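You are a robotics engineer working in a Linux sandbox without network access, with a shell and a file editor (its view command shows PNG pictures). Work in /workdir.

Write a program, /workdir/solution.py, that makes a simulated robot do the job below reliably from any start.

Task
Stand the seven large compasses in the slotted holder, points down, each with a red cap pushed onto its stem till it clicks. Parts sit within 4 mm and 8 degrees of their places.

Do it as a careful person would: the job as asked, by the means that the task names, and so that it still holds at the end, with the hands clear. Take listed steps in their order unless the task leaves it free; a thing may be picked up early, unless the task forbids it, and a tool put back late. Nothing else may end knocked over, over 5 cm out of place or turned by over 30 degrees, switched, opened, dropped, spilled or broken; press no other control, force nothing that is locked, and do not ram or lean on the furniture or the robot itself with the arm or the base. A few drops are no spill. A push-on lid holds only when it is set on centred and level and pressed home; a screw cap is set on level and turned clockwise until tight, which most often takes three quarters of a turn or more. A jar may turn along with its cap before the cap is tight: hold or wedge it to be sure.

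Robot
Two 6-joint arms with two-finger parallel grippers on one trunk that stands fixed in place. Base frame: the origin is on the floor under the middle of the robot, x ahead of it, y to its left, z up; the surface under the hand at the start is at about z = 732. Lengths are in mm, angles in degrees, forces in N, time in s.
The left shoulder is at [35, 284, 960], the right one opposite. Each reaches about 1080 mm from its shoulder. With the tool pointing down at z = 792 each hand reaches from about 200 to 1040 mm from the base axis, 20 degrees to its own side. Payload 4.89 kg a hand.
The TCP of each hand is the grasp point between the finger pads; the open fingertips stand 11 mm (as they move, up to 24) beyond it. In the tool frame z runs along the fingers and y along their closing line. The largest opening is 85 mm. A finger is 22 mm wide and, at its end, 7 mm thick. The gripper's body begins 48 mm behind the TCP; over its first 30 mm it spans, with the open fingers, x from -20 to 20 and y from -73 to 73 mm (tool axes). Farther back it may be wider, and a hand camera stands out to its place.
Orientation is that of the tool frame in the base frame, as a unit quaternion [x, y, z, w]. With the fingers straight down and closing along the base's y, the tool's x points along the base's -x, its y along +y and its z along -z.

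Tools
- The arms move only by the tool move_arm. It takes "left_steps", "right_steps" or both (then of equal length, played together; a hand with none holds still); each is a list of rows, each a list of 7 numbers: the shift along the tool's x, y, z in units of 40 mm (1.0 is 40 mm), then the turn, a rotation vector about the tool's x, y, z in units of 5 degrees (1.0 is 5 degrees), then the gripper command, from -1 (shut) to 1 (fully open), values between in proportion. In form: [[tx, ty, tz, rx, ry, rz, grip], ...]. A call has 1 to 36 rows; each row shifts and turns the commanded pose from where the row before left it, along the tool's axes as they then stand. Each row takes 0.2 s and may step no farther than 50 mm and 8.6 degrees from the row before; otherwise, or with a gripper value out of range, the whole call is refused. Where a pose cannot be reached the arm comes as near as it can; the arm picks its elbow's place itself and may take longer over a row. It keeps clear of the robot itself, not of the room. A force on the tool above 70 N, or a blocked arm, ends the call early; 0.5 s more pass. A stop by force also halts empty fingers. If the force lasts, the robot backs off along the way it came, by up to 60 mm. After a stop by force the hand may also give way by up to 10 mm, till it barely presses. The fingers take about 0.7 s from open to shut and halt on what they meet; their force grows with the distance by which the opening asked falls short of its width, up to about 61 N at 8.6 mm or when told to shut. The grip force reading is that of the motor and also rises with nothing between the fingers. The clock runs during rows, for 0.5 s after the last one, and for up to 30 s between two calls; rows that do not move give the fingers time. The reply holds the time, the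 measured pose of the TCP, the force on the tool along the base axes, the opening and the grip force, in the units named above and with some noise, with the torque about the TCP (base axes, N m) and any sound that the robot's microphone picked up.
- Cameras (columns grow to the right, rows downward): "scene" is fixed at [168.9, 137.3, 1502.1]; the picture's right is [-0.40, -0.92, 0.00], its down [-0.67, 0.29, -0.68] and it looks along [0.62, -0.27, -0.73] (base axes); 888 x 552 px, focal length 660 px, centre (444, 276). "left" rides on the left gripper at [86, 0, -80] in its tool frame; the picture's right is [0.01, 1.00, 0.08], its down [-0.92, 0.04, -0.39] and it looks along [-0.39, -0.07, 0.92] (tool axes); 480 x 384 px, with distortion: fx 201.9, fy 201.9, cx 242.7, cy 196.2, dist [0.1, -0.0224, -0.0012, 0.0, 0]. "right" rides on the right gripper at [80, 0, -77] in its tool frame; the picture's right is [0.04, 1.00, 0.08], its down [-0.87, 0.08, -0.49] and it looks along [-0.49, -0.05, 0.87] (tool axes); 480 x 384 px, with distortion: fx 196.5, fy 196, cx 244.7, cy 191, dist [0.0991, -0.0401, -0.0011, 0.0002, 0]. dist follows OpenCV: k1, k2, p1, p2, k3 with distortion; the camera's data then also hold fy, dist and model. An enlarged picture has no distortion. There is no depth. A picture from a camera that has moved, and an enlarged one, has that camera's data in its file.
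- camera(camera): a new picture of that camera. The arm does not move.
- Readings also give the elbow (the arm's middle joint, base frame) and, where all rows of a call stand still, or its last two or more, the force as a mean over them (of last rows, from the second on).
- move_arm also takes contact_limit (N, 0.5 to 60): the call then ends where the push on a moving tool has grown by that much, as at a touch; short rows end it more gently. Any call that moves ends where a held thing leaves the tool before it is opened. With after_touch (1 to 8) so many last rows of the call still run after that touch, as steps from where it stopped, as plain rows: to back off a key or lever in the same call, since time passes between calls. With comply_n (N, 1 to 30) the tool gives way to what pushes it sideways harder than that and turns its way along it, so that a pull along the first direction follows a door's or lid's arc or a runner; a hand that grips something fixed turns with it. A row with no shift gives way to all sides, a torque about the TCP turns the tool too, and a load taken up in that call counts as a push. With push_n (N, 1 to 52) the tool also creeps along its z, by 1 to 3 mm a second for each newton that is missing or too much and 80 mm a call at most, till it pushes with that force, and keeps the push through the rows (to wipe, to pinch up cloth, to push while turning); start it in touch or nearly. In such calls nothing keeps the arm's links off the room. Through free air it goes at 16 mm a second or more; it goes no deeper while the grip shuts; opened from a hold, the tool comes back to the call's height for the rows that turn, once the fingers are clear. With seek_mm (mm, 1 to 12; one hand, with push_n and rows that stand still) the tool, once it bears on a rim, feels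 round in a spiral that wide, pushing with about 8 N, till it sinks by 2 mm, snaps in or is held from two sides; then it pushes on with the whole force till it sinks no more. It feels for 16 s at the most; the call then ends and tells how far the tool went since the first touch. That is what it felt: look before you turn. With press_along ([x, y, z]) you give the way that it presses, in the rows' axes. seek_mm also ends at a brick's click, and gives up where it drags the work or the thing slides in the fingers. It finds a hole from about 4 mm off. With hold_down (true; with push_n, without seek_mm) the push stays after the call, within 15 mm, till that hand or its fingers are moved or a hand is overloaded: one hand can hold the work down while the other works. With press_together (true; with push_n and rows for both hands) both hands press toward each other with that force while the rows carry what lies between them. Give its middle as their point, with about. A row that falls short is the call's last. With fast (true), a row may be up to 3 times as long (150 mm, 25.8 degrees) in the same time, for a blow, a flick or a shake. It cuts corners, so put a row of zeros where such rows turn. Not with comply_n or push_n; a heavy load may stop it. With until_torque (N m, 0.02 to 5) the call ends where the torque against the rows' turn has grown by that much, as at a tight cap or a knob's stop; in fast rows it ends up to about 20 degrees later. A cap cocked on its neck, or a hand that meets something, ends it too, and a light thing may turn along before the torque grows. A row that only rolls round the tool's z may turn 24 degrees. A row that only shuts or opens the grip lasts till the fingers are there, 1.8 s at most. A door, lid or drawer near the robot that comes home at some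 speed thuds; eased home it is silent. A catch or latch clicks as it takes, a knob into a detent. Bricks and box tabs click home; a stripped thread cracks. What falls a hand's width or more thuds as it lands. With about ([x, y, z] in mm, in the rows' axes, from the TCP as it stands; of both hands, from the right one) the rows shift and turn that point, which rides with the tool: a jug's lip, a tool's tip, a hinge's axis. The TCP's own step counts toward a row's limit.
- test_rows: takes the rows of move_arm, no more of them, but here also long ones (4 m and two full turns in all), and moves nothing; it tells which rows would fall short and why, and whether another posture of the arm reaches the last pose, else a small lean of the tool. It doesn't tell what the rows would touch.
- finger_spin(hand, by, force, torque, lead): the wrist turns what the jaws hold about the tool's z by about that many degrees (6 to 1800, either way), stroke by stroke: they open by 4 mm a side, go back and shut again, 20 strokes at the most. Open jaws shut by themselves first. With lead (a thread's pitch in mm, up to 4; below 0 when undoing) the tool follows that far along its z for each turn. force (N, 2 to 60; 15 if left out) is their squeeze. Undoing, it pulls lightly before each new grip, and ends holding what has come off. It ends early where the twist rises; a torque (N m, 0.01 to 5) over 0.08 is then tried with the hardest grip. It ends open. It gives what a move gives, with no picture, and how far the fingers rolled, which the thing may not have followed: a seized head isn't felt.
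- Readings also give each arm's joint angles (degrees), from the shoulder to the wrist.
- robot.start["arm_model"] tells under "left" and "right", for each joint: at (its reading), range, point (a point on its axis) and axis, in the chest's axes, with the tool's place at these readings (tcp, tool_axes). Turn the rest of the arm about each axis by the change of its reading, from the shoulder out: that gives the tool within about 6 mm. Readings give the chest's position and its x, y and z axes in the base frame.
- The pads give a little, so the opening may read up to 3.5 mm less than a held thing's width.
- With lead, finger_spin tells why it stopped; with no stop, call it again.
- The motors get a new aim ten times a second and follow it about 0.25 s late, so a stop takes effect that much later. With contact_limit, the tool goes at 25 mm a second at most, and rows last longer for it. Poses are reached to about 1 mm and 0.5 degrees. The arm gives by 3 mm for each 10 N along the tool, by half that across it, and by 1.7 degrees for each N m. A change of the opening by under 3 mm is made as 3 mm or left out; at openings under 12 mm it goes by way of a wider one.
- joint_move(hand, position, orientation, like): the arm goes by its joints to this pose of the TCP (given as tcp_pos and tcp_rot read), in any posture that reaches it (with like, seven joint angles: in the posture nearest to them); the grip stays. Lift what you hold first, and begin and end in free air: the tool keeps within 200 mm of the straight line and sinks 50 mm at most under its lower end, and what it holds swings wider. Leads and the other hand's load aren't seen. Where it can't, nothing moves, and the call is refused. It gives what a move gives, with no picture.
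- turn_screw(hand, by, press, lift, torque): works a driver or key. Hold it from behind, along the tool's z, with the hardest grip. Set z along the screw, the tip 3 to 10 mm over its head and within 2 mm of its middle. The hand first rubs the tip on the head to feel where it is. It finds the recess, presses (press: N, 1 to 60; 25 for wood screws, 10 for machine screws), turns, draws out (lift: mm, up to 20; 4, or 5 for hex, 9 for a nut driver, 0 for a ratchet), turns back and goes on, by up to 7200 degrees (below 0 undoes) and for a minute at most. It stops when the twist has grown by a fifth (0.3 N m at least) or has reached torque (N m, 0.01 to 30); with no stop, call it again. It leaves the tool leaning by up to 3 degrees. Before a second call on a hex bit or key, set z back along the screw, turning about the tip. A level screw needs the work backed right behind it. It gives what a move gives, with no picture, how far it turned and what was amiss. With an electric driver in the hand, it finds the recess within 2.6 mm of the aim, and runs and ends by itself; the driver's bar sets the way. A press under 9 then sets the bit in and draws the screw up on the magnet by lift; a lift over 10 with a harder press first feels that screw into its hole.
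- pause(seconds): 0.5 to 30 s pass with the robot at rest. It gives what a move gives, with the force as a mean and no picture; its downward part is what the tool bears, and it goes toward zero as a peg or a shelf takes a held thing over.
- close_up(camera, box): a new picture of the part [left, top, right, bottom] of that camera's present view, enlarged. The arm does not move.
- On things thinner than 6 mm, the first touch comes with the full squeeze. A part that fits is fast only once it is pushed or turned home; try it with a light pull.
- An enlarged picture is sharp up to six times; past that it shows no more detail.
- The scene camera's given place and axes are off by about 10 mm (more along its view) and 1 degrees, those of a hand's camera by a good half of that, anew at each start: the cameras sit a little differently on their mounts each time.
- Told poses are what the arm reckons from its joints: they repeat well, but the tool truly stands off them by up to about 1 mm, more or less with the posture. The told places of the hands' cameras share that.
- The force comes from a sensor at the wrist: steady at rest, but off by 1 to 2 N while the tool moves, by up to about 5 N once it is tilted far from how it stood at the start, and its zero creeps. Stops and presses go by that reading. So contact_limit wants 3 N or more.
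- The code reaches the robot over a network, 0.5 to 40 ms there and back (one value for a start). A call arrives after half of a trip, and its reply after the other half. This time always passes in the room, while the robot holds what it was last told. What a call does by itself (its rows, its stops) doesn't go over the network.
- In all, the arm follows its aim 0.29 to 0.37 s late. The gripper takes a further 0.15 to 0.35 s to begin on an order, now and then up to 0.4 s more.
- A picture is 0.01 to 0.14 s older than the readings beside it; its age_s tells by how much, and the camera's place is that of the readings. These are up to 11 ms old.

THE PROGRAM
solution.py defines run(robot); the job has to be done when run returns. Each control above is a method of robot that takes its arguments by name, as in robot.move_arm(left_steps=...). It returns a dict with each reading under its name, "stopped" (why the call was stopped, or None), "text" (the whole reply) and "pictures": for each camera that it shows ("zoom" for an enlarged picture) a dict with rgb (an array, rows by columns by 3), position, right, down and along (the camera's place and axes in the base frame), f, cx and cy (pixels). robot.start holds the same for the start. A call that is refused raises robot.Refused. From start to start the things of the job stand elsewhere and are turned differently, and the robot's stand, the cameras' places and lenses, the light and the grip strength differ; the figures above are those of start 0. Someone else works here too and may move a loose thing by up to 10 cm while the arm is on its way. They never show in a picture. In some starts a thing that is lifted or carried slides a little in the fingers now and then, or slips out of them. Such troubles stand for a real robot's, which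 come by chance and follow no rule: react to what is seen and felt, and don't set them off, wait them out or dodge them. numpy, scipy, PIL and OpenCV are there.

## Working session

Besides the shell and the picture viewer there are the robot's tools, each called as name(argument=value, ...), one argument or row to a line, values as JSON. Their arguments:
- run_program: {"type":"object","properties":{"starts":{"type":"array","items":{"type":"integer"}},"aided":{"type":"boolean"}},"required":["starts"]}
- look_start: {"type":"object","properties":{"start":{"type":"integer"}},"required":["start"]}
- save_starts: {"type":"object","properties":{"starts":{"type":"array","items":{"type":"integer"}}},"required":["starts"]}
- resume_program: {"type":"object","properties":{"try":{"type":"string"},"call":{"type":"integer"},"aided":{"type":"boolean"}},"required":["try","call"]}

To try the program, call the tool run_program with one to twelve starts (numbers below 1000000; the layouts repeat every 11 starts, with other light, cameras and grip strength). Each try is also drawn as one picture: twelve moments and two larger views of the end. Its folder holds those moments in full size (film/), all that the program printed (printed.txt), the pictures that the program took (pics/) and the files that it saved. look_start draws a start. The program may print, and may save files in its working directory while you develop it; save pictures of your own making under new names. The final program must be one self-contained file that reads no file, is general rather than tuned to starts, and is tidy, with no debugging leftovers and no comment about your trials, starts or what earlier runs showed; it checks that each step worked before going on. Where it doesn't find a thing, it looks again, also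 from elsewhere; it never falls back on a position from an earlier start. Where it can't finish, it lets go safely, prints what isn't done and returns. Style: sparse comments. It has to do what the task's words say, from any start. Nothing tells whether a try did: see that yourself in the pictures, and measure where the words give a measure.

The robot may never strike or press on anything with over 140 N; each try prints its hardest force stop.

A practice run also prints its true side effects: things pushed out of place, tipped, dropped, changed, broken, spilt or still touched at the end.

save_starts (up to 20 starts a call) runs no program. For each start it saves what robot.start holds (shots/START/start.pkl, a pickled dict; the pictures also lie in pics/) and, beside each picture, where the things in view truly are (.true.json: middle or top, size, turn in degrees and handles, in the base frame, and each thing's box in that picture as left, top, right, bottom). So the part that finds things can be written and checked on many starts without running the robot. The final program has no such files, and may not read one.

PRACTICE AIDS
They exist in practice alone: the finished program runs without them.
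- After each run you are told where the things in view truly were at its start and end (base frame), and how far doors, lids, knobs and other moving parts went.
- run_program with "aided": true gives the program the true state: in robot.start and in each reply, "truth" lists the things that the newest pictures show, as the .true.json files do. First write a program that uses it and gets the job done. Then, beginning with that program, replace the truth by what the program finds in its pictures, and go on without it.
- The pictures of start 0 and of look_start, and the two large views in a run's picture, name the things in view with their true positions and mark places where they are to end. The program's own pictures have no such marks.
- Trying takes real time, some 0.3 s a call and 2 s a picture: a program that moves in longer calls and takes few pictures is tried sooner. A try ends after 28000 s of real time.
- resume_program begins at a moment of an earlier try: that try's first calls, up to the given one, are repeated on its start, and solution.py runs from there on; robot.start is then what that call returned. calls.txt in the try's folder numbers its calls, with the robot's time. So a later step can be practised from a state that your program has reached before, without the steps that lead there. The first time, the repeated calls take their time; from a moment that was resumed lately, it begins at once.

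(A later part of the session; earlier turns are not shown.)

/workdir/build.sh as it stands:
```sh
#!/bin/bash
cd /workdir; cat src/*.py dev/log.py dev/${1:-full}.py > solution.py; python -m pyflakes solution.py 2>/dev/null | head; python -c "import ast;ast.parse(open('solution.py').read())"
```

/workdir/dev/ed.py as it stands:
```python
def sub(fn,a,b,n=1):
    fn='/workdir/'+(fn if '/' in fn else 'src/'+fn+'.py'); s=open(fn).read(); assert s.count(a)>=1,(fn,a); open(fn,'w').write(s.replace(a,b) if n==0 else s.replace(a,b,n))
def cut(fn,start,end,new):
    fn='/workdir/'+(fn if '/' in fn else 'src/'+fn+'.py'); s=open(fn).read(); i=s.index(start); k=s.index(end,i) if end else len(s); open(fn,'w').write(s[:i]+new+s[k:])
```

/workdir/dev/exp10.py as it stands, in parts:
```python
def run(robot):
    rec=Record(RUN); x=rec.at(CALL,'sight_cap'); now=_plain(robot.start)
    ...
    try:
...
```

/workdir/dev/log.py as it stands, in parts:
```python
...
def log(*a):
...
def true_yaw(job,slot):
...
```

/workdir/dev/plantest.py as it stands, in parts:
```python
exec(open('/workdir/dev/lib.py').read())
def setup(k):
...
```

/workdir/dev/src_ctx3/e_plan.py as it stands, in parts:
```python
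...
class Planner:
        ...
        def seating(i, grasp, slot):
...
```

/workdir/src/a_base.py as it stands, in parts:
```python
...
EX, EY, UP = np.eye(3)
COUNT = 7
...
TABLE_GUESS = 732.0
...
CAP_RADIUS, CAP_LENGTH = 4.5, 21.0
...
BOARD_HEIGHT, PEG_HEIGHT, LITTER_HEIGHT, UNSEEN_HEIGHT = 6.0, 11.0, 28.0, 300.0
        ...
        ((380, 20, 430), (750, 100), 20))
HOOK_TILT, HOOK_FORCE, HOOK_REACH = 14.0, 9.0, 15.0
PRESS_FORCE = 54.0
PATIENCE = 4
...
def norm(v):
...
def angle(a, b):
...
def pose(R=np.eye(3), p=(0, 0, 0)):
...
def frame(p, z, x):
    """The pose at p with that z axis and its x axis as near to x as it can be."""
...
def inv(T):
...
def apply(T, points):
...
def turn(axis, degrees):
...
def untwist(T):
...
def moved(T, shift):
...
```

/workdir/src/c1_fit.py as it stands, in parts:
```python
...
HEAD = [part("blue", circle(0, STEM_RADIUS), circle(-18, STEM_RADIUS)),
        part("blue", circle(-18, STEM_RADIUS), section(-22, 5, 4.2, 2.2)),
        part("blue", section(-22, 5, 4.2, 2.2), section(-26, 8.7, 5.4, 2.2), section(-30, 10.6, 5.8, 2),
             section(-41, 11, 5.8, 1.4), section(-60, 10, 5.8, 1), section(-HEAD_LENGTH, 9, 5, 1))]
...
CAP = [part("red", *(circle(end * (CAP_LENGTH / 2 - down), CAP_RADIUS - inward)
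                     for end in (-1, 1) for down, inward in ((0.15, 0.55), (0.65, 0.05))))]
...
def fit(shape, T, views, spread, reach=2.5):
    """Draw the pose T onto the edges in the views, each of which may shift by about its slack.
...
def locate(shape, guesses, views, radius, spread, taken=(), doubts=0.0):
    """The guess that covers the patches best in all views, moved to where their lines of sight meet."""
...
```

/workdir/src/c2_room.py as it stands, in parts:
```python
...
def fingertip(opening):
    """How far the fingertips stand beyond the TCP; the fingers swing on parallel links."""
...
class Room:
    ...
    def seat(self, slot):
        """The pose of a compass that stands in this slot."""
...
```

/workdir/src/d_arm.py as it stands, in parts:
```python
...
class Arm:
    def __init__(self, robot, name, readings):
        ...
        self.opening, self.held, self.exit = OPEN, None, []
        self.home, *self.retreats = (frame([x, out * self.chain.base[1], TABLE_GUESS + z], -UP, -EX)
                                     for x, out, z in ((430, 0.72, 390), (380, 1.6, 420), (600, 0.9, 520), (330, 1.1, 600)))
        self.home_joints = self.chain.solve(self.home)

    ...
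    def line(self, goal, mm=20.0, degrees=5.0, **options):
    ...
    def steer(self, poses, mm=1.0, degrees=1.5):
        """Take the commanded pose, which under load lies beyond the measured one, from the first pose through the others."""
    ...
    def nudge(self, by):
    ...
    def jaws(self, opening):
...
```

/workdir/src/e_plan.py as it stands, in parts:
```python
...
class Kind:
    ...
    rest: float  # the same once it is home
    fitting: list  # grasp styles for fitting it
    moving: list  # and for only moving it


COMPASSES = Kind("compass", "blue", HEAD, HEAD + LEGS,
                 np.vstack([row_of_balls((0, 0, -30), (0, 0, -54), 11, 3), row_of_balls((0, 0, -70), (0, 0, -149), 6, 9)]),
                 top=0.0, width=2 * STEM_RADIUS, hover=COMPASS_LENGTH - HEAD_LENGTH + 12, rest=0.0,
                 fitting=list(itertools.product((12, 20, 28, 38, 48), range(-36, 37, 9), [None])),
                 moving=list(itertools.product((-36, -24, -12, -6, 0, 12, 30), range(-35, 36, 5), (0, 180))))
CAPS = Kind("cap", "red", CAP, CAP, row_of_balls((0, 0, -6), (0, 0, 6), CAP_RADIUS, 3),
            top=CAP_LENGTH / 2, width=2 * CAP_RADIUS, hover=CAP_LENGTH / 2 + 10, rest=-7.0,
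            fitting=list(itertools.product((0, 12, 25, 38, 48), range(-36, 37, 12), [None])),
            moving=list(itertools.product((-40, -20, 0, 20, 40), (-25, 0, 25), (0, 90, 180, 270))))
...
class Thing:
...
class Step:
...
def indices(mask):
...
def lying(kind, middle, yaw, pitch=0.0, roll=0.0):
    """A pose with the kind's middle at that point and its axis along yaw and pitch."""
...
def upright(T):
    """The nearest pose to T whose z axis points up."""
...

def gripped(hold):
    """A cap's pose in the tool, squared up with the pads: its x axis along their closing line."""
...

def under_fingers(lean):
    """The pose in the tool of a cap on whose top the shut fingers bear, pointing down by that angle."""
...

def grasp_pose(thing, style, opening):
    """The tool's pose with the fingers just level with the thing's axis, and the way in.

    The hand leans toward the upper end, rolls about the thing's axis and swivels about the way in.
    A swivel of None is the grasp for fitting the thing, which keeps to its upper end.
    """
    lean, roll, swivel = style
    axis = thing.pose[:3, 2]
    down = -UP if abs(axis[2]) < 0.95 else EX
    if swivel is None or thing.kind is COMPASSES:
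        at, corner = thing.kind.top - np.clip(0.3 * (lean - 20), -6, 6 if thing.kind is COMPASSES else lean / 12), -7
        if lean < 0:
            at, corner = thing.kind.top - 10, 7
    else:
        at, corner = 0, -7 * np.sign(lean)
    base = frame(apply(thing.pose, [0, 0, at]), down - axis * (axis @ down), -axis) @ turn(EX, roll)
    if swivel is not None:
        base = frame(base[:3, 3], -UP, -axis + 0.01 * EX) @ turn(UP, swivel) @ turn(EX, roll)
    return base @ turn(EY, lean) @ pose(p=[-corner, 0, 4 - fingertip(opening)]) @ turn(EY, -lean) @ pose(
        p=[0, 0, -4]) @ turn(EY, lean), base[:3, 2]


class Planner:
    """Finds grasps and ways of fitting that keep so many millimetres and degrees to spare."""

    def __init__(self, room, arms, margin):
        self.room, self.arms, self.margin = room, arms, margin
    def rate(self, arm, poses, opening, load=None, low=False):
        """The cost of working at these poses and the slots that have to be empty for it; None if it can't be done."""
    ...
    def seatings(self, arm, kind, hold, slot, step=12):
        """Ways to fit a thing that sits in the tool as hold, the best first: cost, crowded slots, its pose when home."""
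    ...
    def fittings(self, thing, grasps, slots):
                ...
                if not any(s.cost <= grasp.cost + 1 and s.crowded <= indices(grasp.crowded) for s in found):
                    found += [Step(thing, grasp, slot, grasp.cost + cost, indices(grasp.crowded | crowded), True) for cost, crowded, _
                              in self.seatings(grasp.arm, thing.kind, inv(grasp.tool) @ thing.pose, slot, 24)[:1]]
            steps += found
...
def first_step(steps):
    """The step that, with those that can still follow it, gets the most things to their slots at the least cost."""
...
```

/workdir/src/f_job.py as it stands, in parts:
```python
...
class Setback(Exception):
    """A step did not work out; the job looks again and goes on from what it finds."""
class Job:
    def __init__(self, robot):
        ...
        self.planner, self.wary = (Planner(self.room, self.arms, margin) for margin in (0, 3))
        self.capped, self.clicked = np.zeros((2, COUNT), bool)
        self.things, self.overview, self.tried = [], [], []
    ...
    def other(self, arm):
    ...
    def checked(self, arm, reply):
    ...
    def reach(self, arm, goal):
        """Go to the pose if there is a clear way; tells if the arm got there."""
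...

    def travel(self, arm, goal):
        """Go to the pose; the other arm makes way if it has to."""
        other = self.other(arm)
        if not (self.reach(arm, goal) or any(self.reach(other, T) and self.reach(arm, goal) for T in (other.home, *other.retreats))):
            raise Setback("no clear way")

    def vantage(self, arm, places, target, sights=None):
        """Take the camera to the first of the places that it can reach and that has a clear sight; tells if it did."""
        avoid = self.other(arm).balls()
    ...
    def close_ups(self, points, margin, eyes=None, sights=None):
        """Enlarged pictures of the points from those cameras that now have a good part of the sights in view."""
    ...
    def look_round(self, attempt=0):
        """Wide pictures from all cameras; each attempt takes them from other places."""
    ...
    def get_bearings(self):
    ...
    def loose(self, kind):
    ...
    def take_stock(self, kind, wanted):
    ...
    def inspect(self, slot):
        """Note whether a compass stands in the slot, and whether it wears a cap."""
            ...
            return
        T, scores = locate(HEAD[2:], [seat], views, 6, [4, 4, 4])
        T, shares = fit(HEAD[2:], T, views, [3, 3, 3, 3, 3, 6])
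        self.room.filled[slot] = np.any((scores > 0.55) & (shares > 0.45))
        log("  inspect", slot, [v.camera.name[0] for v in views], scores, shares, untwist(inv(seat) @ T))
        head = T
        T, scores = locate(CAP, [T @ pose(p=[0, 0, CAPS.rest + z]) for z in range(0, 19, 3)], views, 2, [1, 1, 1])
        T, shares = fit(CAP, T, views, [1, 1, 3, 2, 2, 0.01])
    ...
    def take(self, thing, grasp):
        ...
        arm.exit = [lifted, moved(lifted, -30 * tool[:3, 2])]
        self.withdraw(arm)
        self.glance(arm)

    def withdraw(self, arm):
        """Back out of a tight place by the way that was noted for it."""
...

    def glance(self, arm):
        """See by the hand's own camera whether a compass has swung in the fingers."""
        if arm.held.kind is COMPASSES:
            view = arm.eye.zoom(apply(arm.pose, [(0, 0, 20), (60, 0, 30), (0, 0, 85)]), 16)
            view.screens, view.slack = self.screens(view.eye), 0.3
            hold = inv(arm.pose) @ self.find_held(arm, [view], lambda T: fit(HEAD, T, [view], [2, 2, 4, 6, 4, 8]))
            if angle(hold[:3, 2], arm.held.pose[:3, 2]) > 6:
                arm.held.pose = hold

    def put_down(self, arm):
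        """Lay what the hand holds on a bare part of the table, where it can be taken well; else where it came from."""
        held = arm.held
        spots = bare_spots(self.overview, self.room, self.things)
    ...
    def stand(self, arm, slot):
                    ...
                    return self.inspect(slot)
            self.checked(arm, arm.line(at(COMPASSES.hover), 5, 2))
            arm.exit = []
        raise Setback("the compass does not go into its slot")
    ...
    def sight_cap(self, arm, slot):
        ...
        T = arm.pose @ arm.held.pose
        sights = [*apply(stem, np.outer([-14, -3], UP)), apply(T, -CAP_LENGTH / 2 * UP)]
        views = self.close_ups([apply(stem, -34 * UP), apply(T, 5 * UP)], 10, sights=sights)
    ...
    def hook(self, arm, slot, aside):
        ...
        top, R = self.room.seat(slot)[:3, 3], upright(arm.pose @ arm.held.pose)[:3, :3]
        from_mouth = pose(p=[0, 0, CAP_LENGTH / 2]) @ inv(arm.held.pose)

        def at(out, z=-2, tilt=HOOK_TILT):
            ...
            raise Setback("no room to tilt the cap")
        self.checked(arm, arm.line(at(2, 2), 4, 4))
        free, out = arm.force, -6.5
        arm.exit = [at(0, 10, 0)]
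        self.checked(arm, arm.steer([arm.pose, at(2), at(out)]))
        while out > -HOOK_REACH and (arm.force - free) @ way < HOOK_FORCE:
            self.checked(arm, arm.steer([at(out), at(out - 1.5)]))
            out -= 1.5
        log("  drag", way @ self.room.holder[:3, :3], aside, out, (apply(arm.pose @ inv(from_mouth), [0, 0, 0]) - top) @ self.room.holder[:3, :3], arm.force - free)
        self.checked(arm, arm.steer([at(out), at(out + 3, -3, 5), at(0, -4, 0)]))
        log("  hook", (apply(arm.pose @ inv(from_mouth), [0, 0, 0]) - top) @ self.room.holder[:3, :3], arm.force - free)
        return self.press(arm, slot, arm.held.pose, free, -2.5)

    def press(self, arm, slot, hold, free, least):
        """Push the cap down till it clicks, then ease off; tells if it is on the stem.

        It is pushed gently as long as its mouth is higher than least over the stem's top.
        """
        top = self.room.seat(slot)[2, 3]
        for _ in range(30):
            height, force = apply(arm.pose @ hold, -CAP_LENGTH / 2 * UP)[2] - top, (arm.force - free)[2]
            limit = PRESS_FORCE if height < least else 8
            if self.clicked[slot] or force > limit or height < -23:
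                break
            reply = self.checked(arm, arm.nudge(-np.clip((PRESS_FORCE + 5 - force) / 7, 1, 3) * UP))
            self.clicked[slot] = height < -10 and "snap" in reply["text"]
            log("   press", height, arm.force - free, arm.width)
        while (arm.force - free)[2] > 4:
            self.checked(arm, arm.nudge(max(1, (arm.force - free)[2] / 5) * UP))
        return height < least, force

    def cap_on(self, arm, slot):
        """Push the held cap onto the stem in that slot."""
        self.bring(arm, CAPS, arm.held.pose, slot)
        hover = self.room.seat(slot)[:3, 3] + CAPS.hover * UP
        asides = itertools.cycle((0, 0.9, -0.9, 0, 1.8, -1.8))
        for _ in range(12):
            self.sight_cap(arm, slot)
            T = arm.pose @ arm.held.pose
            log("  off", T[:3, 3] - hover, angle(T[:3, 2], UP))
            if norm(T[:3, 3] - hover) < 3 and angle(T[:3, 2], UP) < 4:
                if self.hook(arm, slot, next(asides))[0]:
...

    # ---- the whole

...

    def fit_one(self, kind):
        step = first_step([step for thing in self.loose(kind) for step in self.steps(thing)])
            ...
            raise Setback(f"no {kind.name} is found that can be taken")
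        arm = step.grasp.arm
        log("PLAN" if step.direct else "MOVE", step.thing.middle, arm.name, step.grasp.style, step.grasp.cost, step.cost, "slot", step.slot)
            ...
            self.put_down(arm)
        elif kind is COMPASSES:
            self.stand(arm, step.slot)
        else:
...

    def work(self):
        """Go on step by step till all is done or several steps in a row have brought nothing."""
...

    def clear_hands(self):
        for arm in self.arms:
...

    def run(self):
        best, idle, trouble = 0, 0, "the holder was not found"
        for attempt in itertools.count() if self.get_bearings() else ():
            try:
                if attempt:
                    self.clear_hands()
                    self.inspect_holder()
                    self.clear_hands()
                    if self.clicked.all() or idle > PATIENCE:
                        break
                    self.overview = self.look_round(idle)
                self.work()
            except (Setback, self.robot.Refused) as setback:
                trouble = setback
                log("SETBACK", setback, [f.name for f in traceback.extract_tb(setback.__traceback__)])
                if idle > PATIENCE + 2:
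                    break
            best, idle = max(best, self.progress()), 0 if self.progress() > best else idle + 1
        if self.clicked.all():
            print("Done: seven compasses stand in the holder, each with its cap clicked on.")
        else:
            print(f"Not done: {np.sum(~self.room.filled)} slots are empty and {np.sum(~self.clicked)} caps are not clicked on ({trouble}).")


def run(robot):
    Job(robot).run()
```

```bash
cd /workdir && cp -r src dev/src_ctx4 && python - <<'E'
exec(open('dev/ed.py').read())
sub('d_arm','''        self.home, *self.retreats = (frame([x, out * self.chain.base[1], TABLE_GUESS + z], -UP, -EX)
                                     for x, out, z in ((430, 0.72, 390), (380, 1.6, 420), (600, 0.9, 520), (330, 1.1, 600)))
''','''        self.parks = [frame([x, out * self.chain.base[1], TABLE_GUESS + z], -UP, -EX)
                      for x, out, z in ((430, 0.72, 390), (380, 1.6, 420), (600, 0.9, 520), (330, 1.1, 600))]
        self.home = self.parks[0]
''')
cut('f_job','    def travel(','    def vantage(','''    def travel(self, arm, goal):
        """Go to the pose; the arms make way for each other if they have to."""
        aside = [(self.other(arm), T) for T in self.other(arm).parks]
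        moves = [*aside, (arm, arm.parks[0]), *aside, (arm, arm.parks[1]), *aside]
        if not (self.reach(arm, goal) or any(self.reach(*move) and self.reach(arm, goal) for move in moves)):
            raise Setback("no clear way")

''')
cut('e_plan','def grasp_pose(','class Planner','''def grasp_pose(thing, style, opening):
    """The tool's pose with the fingers just level with the thing's axis, and the way in.

    The hand leans toward the upper end, rolls about the thing's axis and swivels about the way in.
    A swivel of None is the grasp for fitting the thing, which keeps to its upper end.
    """
    lean, roll, swivel = style
    axis = thing.pose[:3, 2]
    down = -UP if abs(axis[2]) < 0.95 else EX
    if thing.kind is COMPASSES and swivel:
        tool, inward = grasp_pose(thing, (lean, roll, 0), opening)
        return tool @ turn(UP, swivel), inward
    if thing.kind is CAPS and swivel is not None:
        at, corner = 0, -7 * np.sign(lean)
    elif lean < 0:
        at, corner = thing.kind.top - 10, 7
    else:
        at, corner = thing.kind.top - np.clip(0.3 * (lean - 20), -6, 6 if thing.kind is COMPASSES else lean / 12), -7
    if swivel is None:
        base = frame(apply(thing.pose, at * UP), down - axis * (axis @ down), -axis) @ turn(EX, roll)
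    else:
        base = frame(apply(thing.pose, at * UP), -UP, -axis + 0.01 * EX) @ turn(UP, swivel) @ turn(EX, roll)
    return base @ pose(p=-4 * UP) @ turn(EY, lean) @ pose(p=[-corner, 0, 4 - fingertip(opening)]), base[:3, 2]


''')
sub('e_plan','''    fitting: list  # grasp styles''','''    sag: float  # degrees by which it droops in the fingers
    fitting: list  # grasp styles''')
sub('e_plan',"rest=0.0,","rest=0.0, sag=4.0,")
sub('e_plan',"rest=-7.0,","rest=-7.0, sag=0.0,")
sub('e_plan','''                    found += [Step(thing, grasp, slot, grasp.cost + cost, indices(grasp.crowded | crowded), True) for cost, crowded, _
                              in self.seatings(grasp.arm, thing.kind, inv(grasp.tool) @ thing.pose, slot, 24)[:1]]''','''                    hold = turn(EY, -thing.kind.sag) @ inv(grasp.tool) @ thing.pose
                    found += [Step(thing, grasp, slot, grasp.cost + cost, indices(grasp.crowded | crowded), True)
                              for cost, crowded, _ in self.seatings(grasp.arm, thing.kind, hold, slot, 24)[:1]]''')
E
cat > /tmp/a.py <<'E'
exec(open('/workdir/dev/lib.py').read())
new=grasp_pose
s=open('/workdir/dev/src_ctx4/e_plan.py').read(); exec(s[s.index('def grasp_pose'):s.index('class Planner')].replace('def grasp_pose','def old'))
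for K in (CAPS,COMPASSES):
    t=Thing(K,lying(K,np.array([500,0,740.]),30,10))
    print([st for st in K.fitting+K.moving if not np.allclose(new(t,st,20)[0],old(t,st,20)[0]) and not (K is COMPASSES and st[2]==180)])
t=Thing(CAPS,lying(CAPS,np.array([0,0,0.]),0))
for lean in (0,12,25,38,48):
    T,inw=new(t,(lean,0,None),9); T=moved(T,3*inw); tip=fingertip(9)
    ax=apply(inv(T)@t.pose,np.outer(np.arange(-10.5,10.6,.5),UP)); ins=(abs(ax[:,0])<11)&(ax[:,2]<tip)
    print(lean,np.arange(-10.5,10.6,.5)[ins][[0,-1]],(inv(T)@t.pose)[:3,3])
E
python /tmp/a.py
```

```text
[]
[]
0 [-1.  10.5] [ 9.5   0.   20.97]
12 [-1.5 10.5] [ 5.41  0.   23.63]
25 [ 2.  10.5] [ 0.73  0.   24.68]
38 [ 2.5 10.5] [-1.84  0.   25.27]
48 [ 2.5 10.5] [-3.39  0.   25.47]
```

```bash
cd /workdir && python - <<'E'
exec(open('dev/ed.py').read())
sub('a_base',"HOOK_TILT, HOOK_FORCE, HOOK_REACH = 14.0, 9.0, 15.0","STEM_PLAY, HOOK_TILT, HOOK_FORCE, HOOK_REACH = 8.2, 14.0, 9.0, 15.0")
cut('f_job','    def glance(','    def put_down(','''    def glance(self, arm):
        """See whether a compass has swung in the fingers."""
        side = np.sign(arm.held.pose[0, 2])
        points = apply(arm.pose, [(0, 0, 20), (-60 * side, 0, 30), (0, 0, 85)])
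        eyes = [eye for eye in self.eyes if (eye is arm.eye) == (side < 0)]
        views = self.close_ups(points, 16, eyes, apply(arm.pose @ arm.held.pose, -35 * UP))
        if views:
            hold = inv(arm.pose) @ self.find_held(arm, views, lambda T: fit(HEAD, T, views, [2, 2, 4, 6, 4, 8]))
            if angle(hold[:3, 2], arm.held.pose[:3, 2]) > 5:
                arm.held.pose = hold

''')
sub('f_job',"        self.withdraw(arm)\n        self.glance(arm)\n","        self.withdraw(arm)\n        if kind is COMPASSES:\n            self.glance(arm)\n")
cut('f_job','        self.checked(arm, arm.line(at(2, 2), 4, 4))','    # ---- the whole','''        self.checked(arm, arm.line(at(2, 2), 4, 4))
        free, out = arm.force, -6.5
        arm.exit = [at(0, 10, 0)]
        self.checked(arm, arm.steer([arm.pose, at(2), at(out)]))
        while out > -HOOK_REACH and (arm.force - free) @ way < HOOK_FORCE and (top - mouth(arm.pose @ hold)) @ way < STEM_PLAY:
            self.checked(arm, arm.steer([at(out), at(out - 1.5)]))
            out -= 1.5
        log("  drag", way @ self.room.holder[:3, :3], aside, out, (mouth(arm.pose @ hold) - top) @ self.room.holder[:3, :3], arm.force - free)
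        self.checked(arm, arm.steer([at(out), at(out + 3, -3, 5), at(0, -4, 0)]))
        log("  hook", (mouth(arm.pose @ hold) - top) @ self.room.holder[:3, :3], arm.force - free)
        return self.press(arm, slot, hold, free)

    def press(self, arm, slot, hold, free):
        """Push the cap down till it clicks, then ease off; tells if it is on the stem.

        Only the last few millimetres take force, so a cap that goes on resisting higher up has missed the stem.
        """
        top, stuck = self.room.seat(slot)[2, 3], 0
        for _ in range(30):
            height, force = mouth(arm.pose @ hold)[2] - top, (arm.force - free)[2]
            on = self.capped[slot] or self.clicked[slot] or height < -12
            stuck += force > 7 and not on
            self.clicked[slot] |= height < -16 and force > PRESS_FORCE
            if self.clicked[slot] or force > PRESS_FORCE or height < -23 or stuck > 2 * (height < -2.5):
                break
            reply = self.checked(arm, arm.nudge(-np.clip((PRESS_FORCE + 5 - force) / 7, 1, 3 if on or force < 7 else 2) * UP))
            self.clicked[slot] = "snap" in reply["text"]
            log("   press", height, arm.force - free, arm.width)
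        while (arm.force - free)[2] > 4:
            self.checked(arm, arm.nudge(max(1, (arm.force - free)[2] / 5) * UP))
        return on

    def cap_on(self, arm, slot):
        """Push the held cap onto the stem in that slot."""
        self.bring(arm, CAPS, arm.held.pose, slot)
        hover = self.room.seat(slot)[:3, 3] + CAPS.hover * UP
        asides, holds = itertools.cycle((0, 0.9, -0.9, 0, 1.8, -1.8)), []
        for _ in range(12):
            self.sight_cap(arm, slot)
            T = arm.pose @ arm.held.pose
            log("  off", T[:3, 3] - hover, angle(T[:3, 2], UP))
            if holds and norm((mouth(arm.held.pose) - mouth(holds[0]))[::2]) > 3.5:
                raise Setback("the cap has shifted in the fingers")
            if norm(T[:3, 3] - hover) < 3 and angle(T[:3, 2], UP) < 4:
                holds.append(arm.held.pose)
                if self.hook(arm, slot, next(asides)):
                    self.capped[slot] = True
                    self.release(arm)
                    return self.inspect(slot)
                self.withdraw(arm)
            else:
                self.correct(arm, pose(upright(T)[:3, :3], hover) @ inv(arm.held.pose))
        raise Setback("the cap does not go onto its stem")

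    def press_home(self, slot):
        """Press a cap that has not clicked from above, with the shut fingers."""
        ways = [(seating[0] + (90 - lean) / 20, arm, hold) for lean in (90, 65, 45) for hold in [under_fingers(lean)]
                for arm in self.arms for seating in self.planner.seatings(arm, CAPS, hold, slot)[:1]]
        if not ways:
            raise Setback("a cap can't be reached to press it home")
        _, arm, hold = min(ways, key=lambda way: way[0])
        arm.jaws(0)
        self.bring(arm, CAPS, hold, slot)
        arm.exit = [arm.pose]
        self.press(arm, slot, hold, arm.force)
        self.withdraw(arm)
        self.inspect(slot)

    def square_up(self, slot):
        """Turn a compass square with its slot, by pinching the flat faces of its head from above."""
        opening, ways = 28, []
        for arm, yaw, lean in itertools.product(self.arms, (0, 180), range(-24, 25, 8)):
            head = self.room.seat(slot) @ pose(p=-42 * UP) @ turn(UP, yaw) @ turn(EY, 180 + lean)
            tool, above = (head @ pose(p=(out - fingertip(12)) * UP) for out in (5, -60))
            rating = self.planner.rate(arm, [tool, above], opening)
            if rating and not np.delete(rating[1], slot).any():
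                ways.append((rating[0] + abs(lean) / 10, arm, tool, above))
        if not ways:
            raise Setback("a compass can't be reached to turn it square")
        _, arm, tool, above = min(ways, key=lambda way: way[0])
        arm.jaws(opening)
        self.travel(arm, above)
        arm.exit = [above]
        self.checked(arm, arm.line(tool, 3, contact_limit=4))
        arm.jaws(9)
        log("square", slot, arm.name, arm.width, arm.force)
        arm.jaws(opening)
        self.withdraw(arm)

''')
sub('f_job',"        from_mouth = pose(p=[0, 0, CAP_LENGTH / 2]) @ inv(arm.held.pose)\n","        hold = arm.held.pose\n        from_mouth = pose(p=CAP_LENGTH / 2 * UP) @ inv(hold)\n")
sub('f_job',"apply(T, -CAP_LENGTH / 2 * UP)]","mouth(T)]")
sub('e_plan','def gripped(','''def mouth(cap):
    return apply(cap, -CAP_LENGTH / 2 * UP)


def gripped(''')
sub('f_job','    def vantage(','''    def correct(self, arm, goal):
        """Go straight to a pose near by."""
        if not self.planner.rate(arm, [goal], arm.span):
            raise Setback("the place can't be reached with this hold")
        self.checked(arm, arm.line(goal, 5, 2.5))

    def vantage(''')
sub('f_job',"            self.checked(arm, arm.line(at(COMPASSES.hover), 5, 2))\n","            self.correct(arm, at(COMPASSES.hover))\n")
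E
grep -n "def inspect" -A22 src/f_job.py | head -5; grep -h "TEXT" runs/024_*/log.txt | cut -d' ' -f3- | sed 's/[0-9.]\+/N/g' | sort | uniq -c | sort -rn | cut -c1-220
```

```text
229:    def inspect(self, slot):
230-        """Note whether a compass stands in the slot, and whether it wears a cap."""
231-        seat = self.room.seat(slot)
232-        views = self.close_ups(apply(seat, np.outer([-55, -35, -10, 10], UP)), 12)
233-        if not views:
     34    TEXT [heard: snap]
      1    TEXT [heard: thud stopped in row N (left hand): the held thing left the tool; the commanded pose is now the measured one]
```

```bash
cd /workdir && python - <<'E'
exec(open('dev/ed.py').read())
sub('a_base',"PRESS_FORCE = 54.0","PRESS_FORCE = 60.0")
sub('f_job',"self.clicked[slot] |= height < -16 and force > PRESS_FORCE","self.clicked[slot] |= self.capped[slot] and force > PRESS_FORCE")
sub('f_job',"self.capped, self.clicked = np.zeros((2, COUNT), bool)","self.capped, self.clicked, self.askew, self.squared = np.zeros((4, COUNT), bool)")
sub('f_job','"""Note whether a compass stands in the slot, and whether it wears a cap."""','"""Note whether a compass stands in the slot, whether it is square with it, and whether it wears a cap."""')
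sub('f_job','''        T, scores = locate(HEAD[2:], [seat], views, 6, [4, 4, 4])
        T, shares = fit(HEAD[2:], T, views, [3, 3, 3, 3, 3, 6])
        self.room.filled[slot] = np.any((scores > 0.55) & (shares > 0.45))
        log("  inspect", slot, [v.camera.name[0] for v in views], scores, shares, untwist(inv(seat) @ T))
        head = T
        T, scores = locate(CAP, [T @ pose(''','''        head, scores = locate(HEAD[2:], [seat], views, 6, [4, 4, 4])
        head, shares = fit(HEAD[2:], head, views, [3, 3, 3, 3, 3, 6])
        self.room.filled[slot] = np.any((scores > 0.55) & (shares > 0.45))
        self.askew[slot] = self.room.filled[slot] and abs(untwist(inv(seat) @ head)[5]) > (7 if self.squared[slot] else 4)
        log("  inspect", slot, [v.camera.name[0] for v in views], scores, shares, untwist(inv(seat) @ head), "true", true_yaw(self, slot))
        T, scores = locate(CAP, [head @ pose(''')
sub('f_job','''        arm.jaws(opening)
        self.withdraw(arm)

''','''        arm.jaws(opening)
        self.squared[slot] = True
        self.withdraw(arm)

''')
cut('f_job','    def fit_one(','        arm = step.grasp.arm','''    def fit_one(self, *kinds):
        """Fit a thing of the first of these kinds of which one can be taken."""
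        firsts = (first_step([step for thing in self.loose(kind) for step in self.steps(thing)]) for kind in kinds)
        step = next(filter(None, firsts), None)
        if step is None:
            raise Setback("no part is found that can be taken")
''')
sub('f_job','''        elif kind is COMPASSES:
            self.stand(''','''        elif step.thing.kind is COMPASSES:
            self.stand(''')
cut('f_job','    def work(','    def clear_hands','''    def work(self, idle):
        """Go on step by step till all caps are on or several steps in a row have brought nothing.

        The caps wait for the last compass, unless that has been sought in vain for some rounds.
        """
        filled, history = self.room.filled, []
        self.take_stock(COMPASSES, np.sum(~filled))
        self.take_stock(CAPS, np.sum(~self.capped))
        while not self.clicked.all() and history.count(self.progress()) < 3:
            history.append(self.progress())
            self.room.litter = LITTER_HEIGHT - 10 * filled.all()
            if np.any(self.capped & ~self.clicked):
                self.press_home(np.argmax(self.capped & ~self.clicked))
            elif filled.all() or idle > 2:
                self.fit_one(COMPASSES, CAPS)
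            else:
                self.fit_one(COMPASSES)

''')
cut('f_job','    def run(self)','def run(robot)','''    def run(self):
        best, idle, trouble = 0, 0, "the holder was not found"
        for attempt in itertools.count() if self.get_bearings() else ():
            try:
                if attempt:
                    self.clear_hands()
                    self.inspect_holder()
                    self.clear_hands()
                if np.all(self.clicked & ~self.askew) or idle > PATIENCE:
                    break
                if self.clicked.all():
                    for slot in np.flatnonzero(self.askew):
                        self.square_up(slot)
                else:
                    self.overview = self.look_round(idle) if attempt else self.overview
                    self.work(idle)
            except (Setback, self.robot.Refused) as setback:
                trouble = setback
                log("SETBACK", setback, [f.name for f in traceback.extract_tb(setback.__traceback__)])
                if idle > PATIENCE + 2:
                    break
            best, idle = max(best, self.progress()), 0 if self.progress() > best else idle + 1
        if np.all(self.clicked & ~self.askew):
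            print("Done: seven compasses stand in the holder, each with its cap clicked on.")
        else:
            print(f"Not done: {np.sum(~self.room.filled)} slots are empty, {np.sum(~self.clicked)} caps are not clicked on "
                  f"and {np.sum(self.askew)} compasses stand askew ({trouble}).")


''')
E
./build.sh
```

```text
(no output)
```

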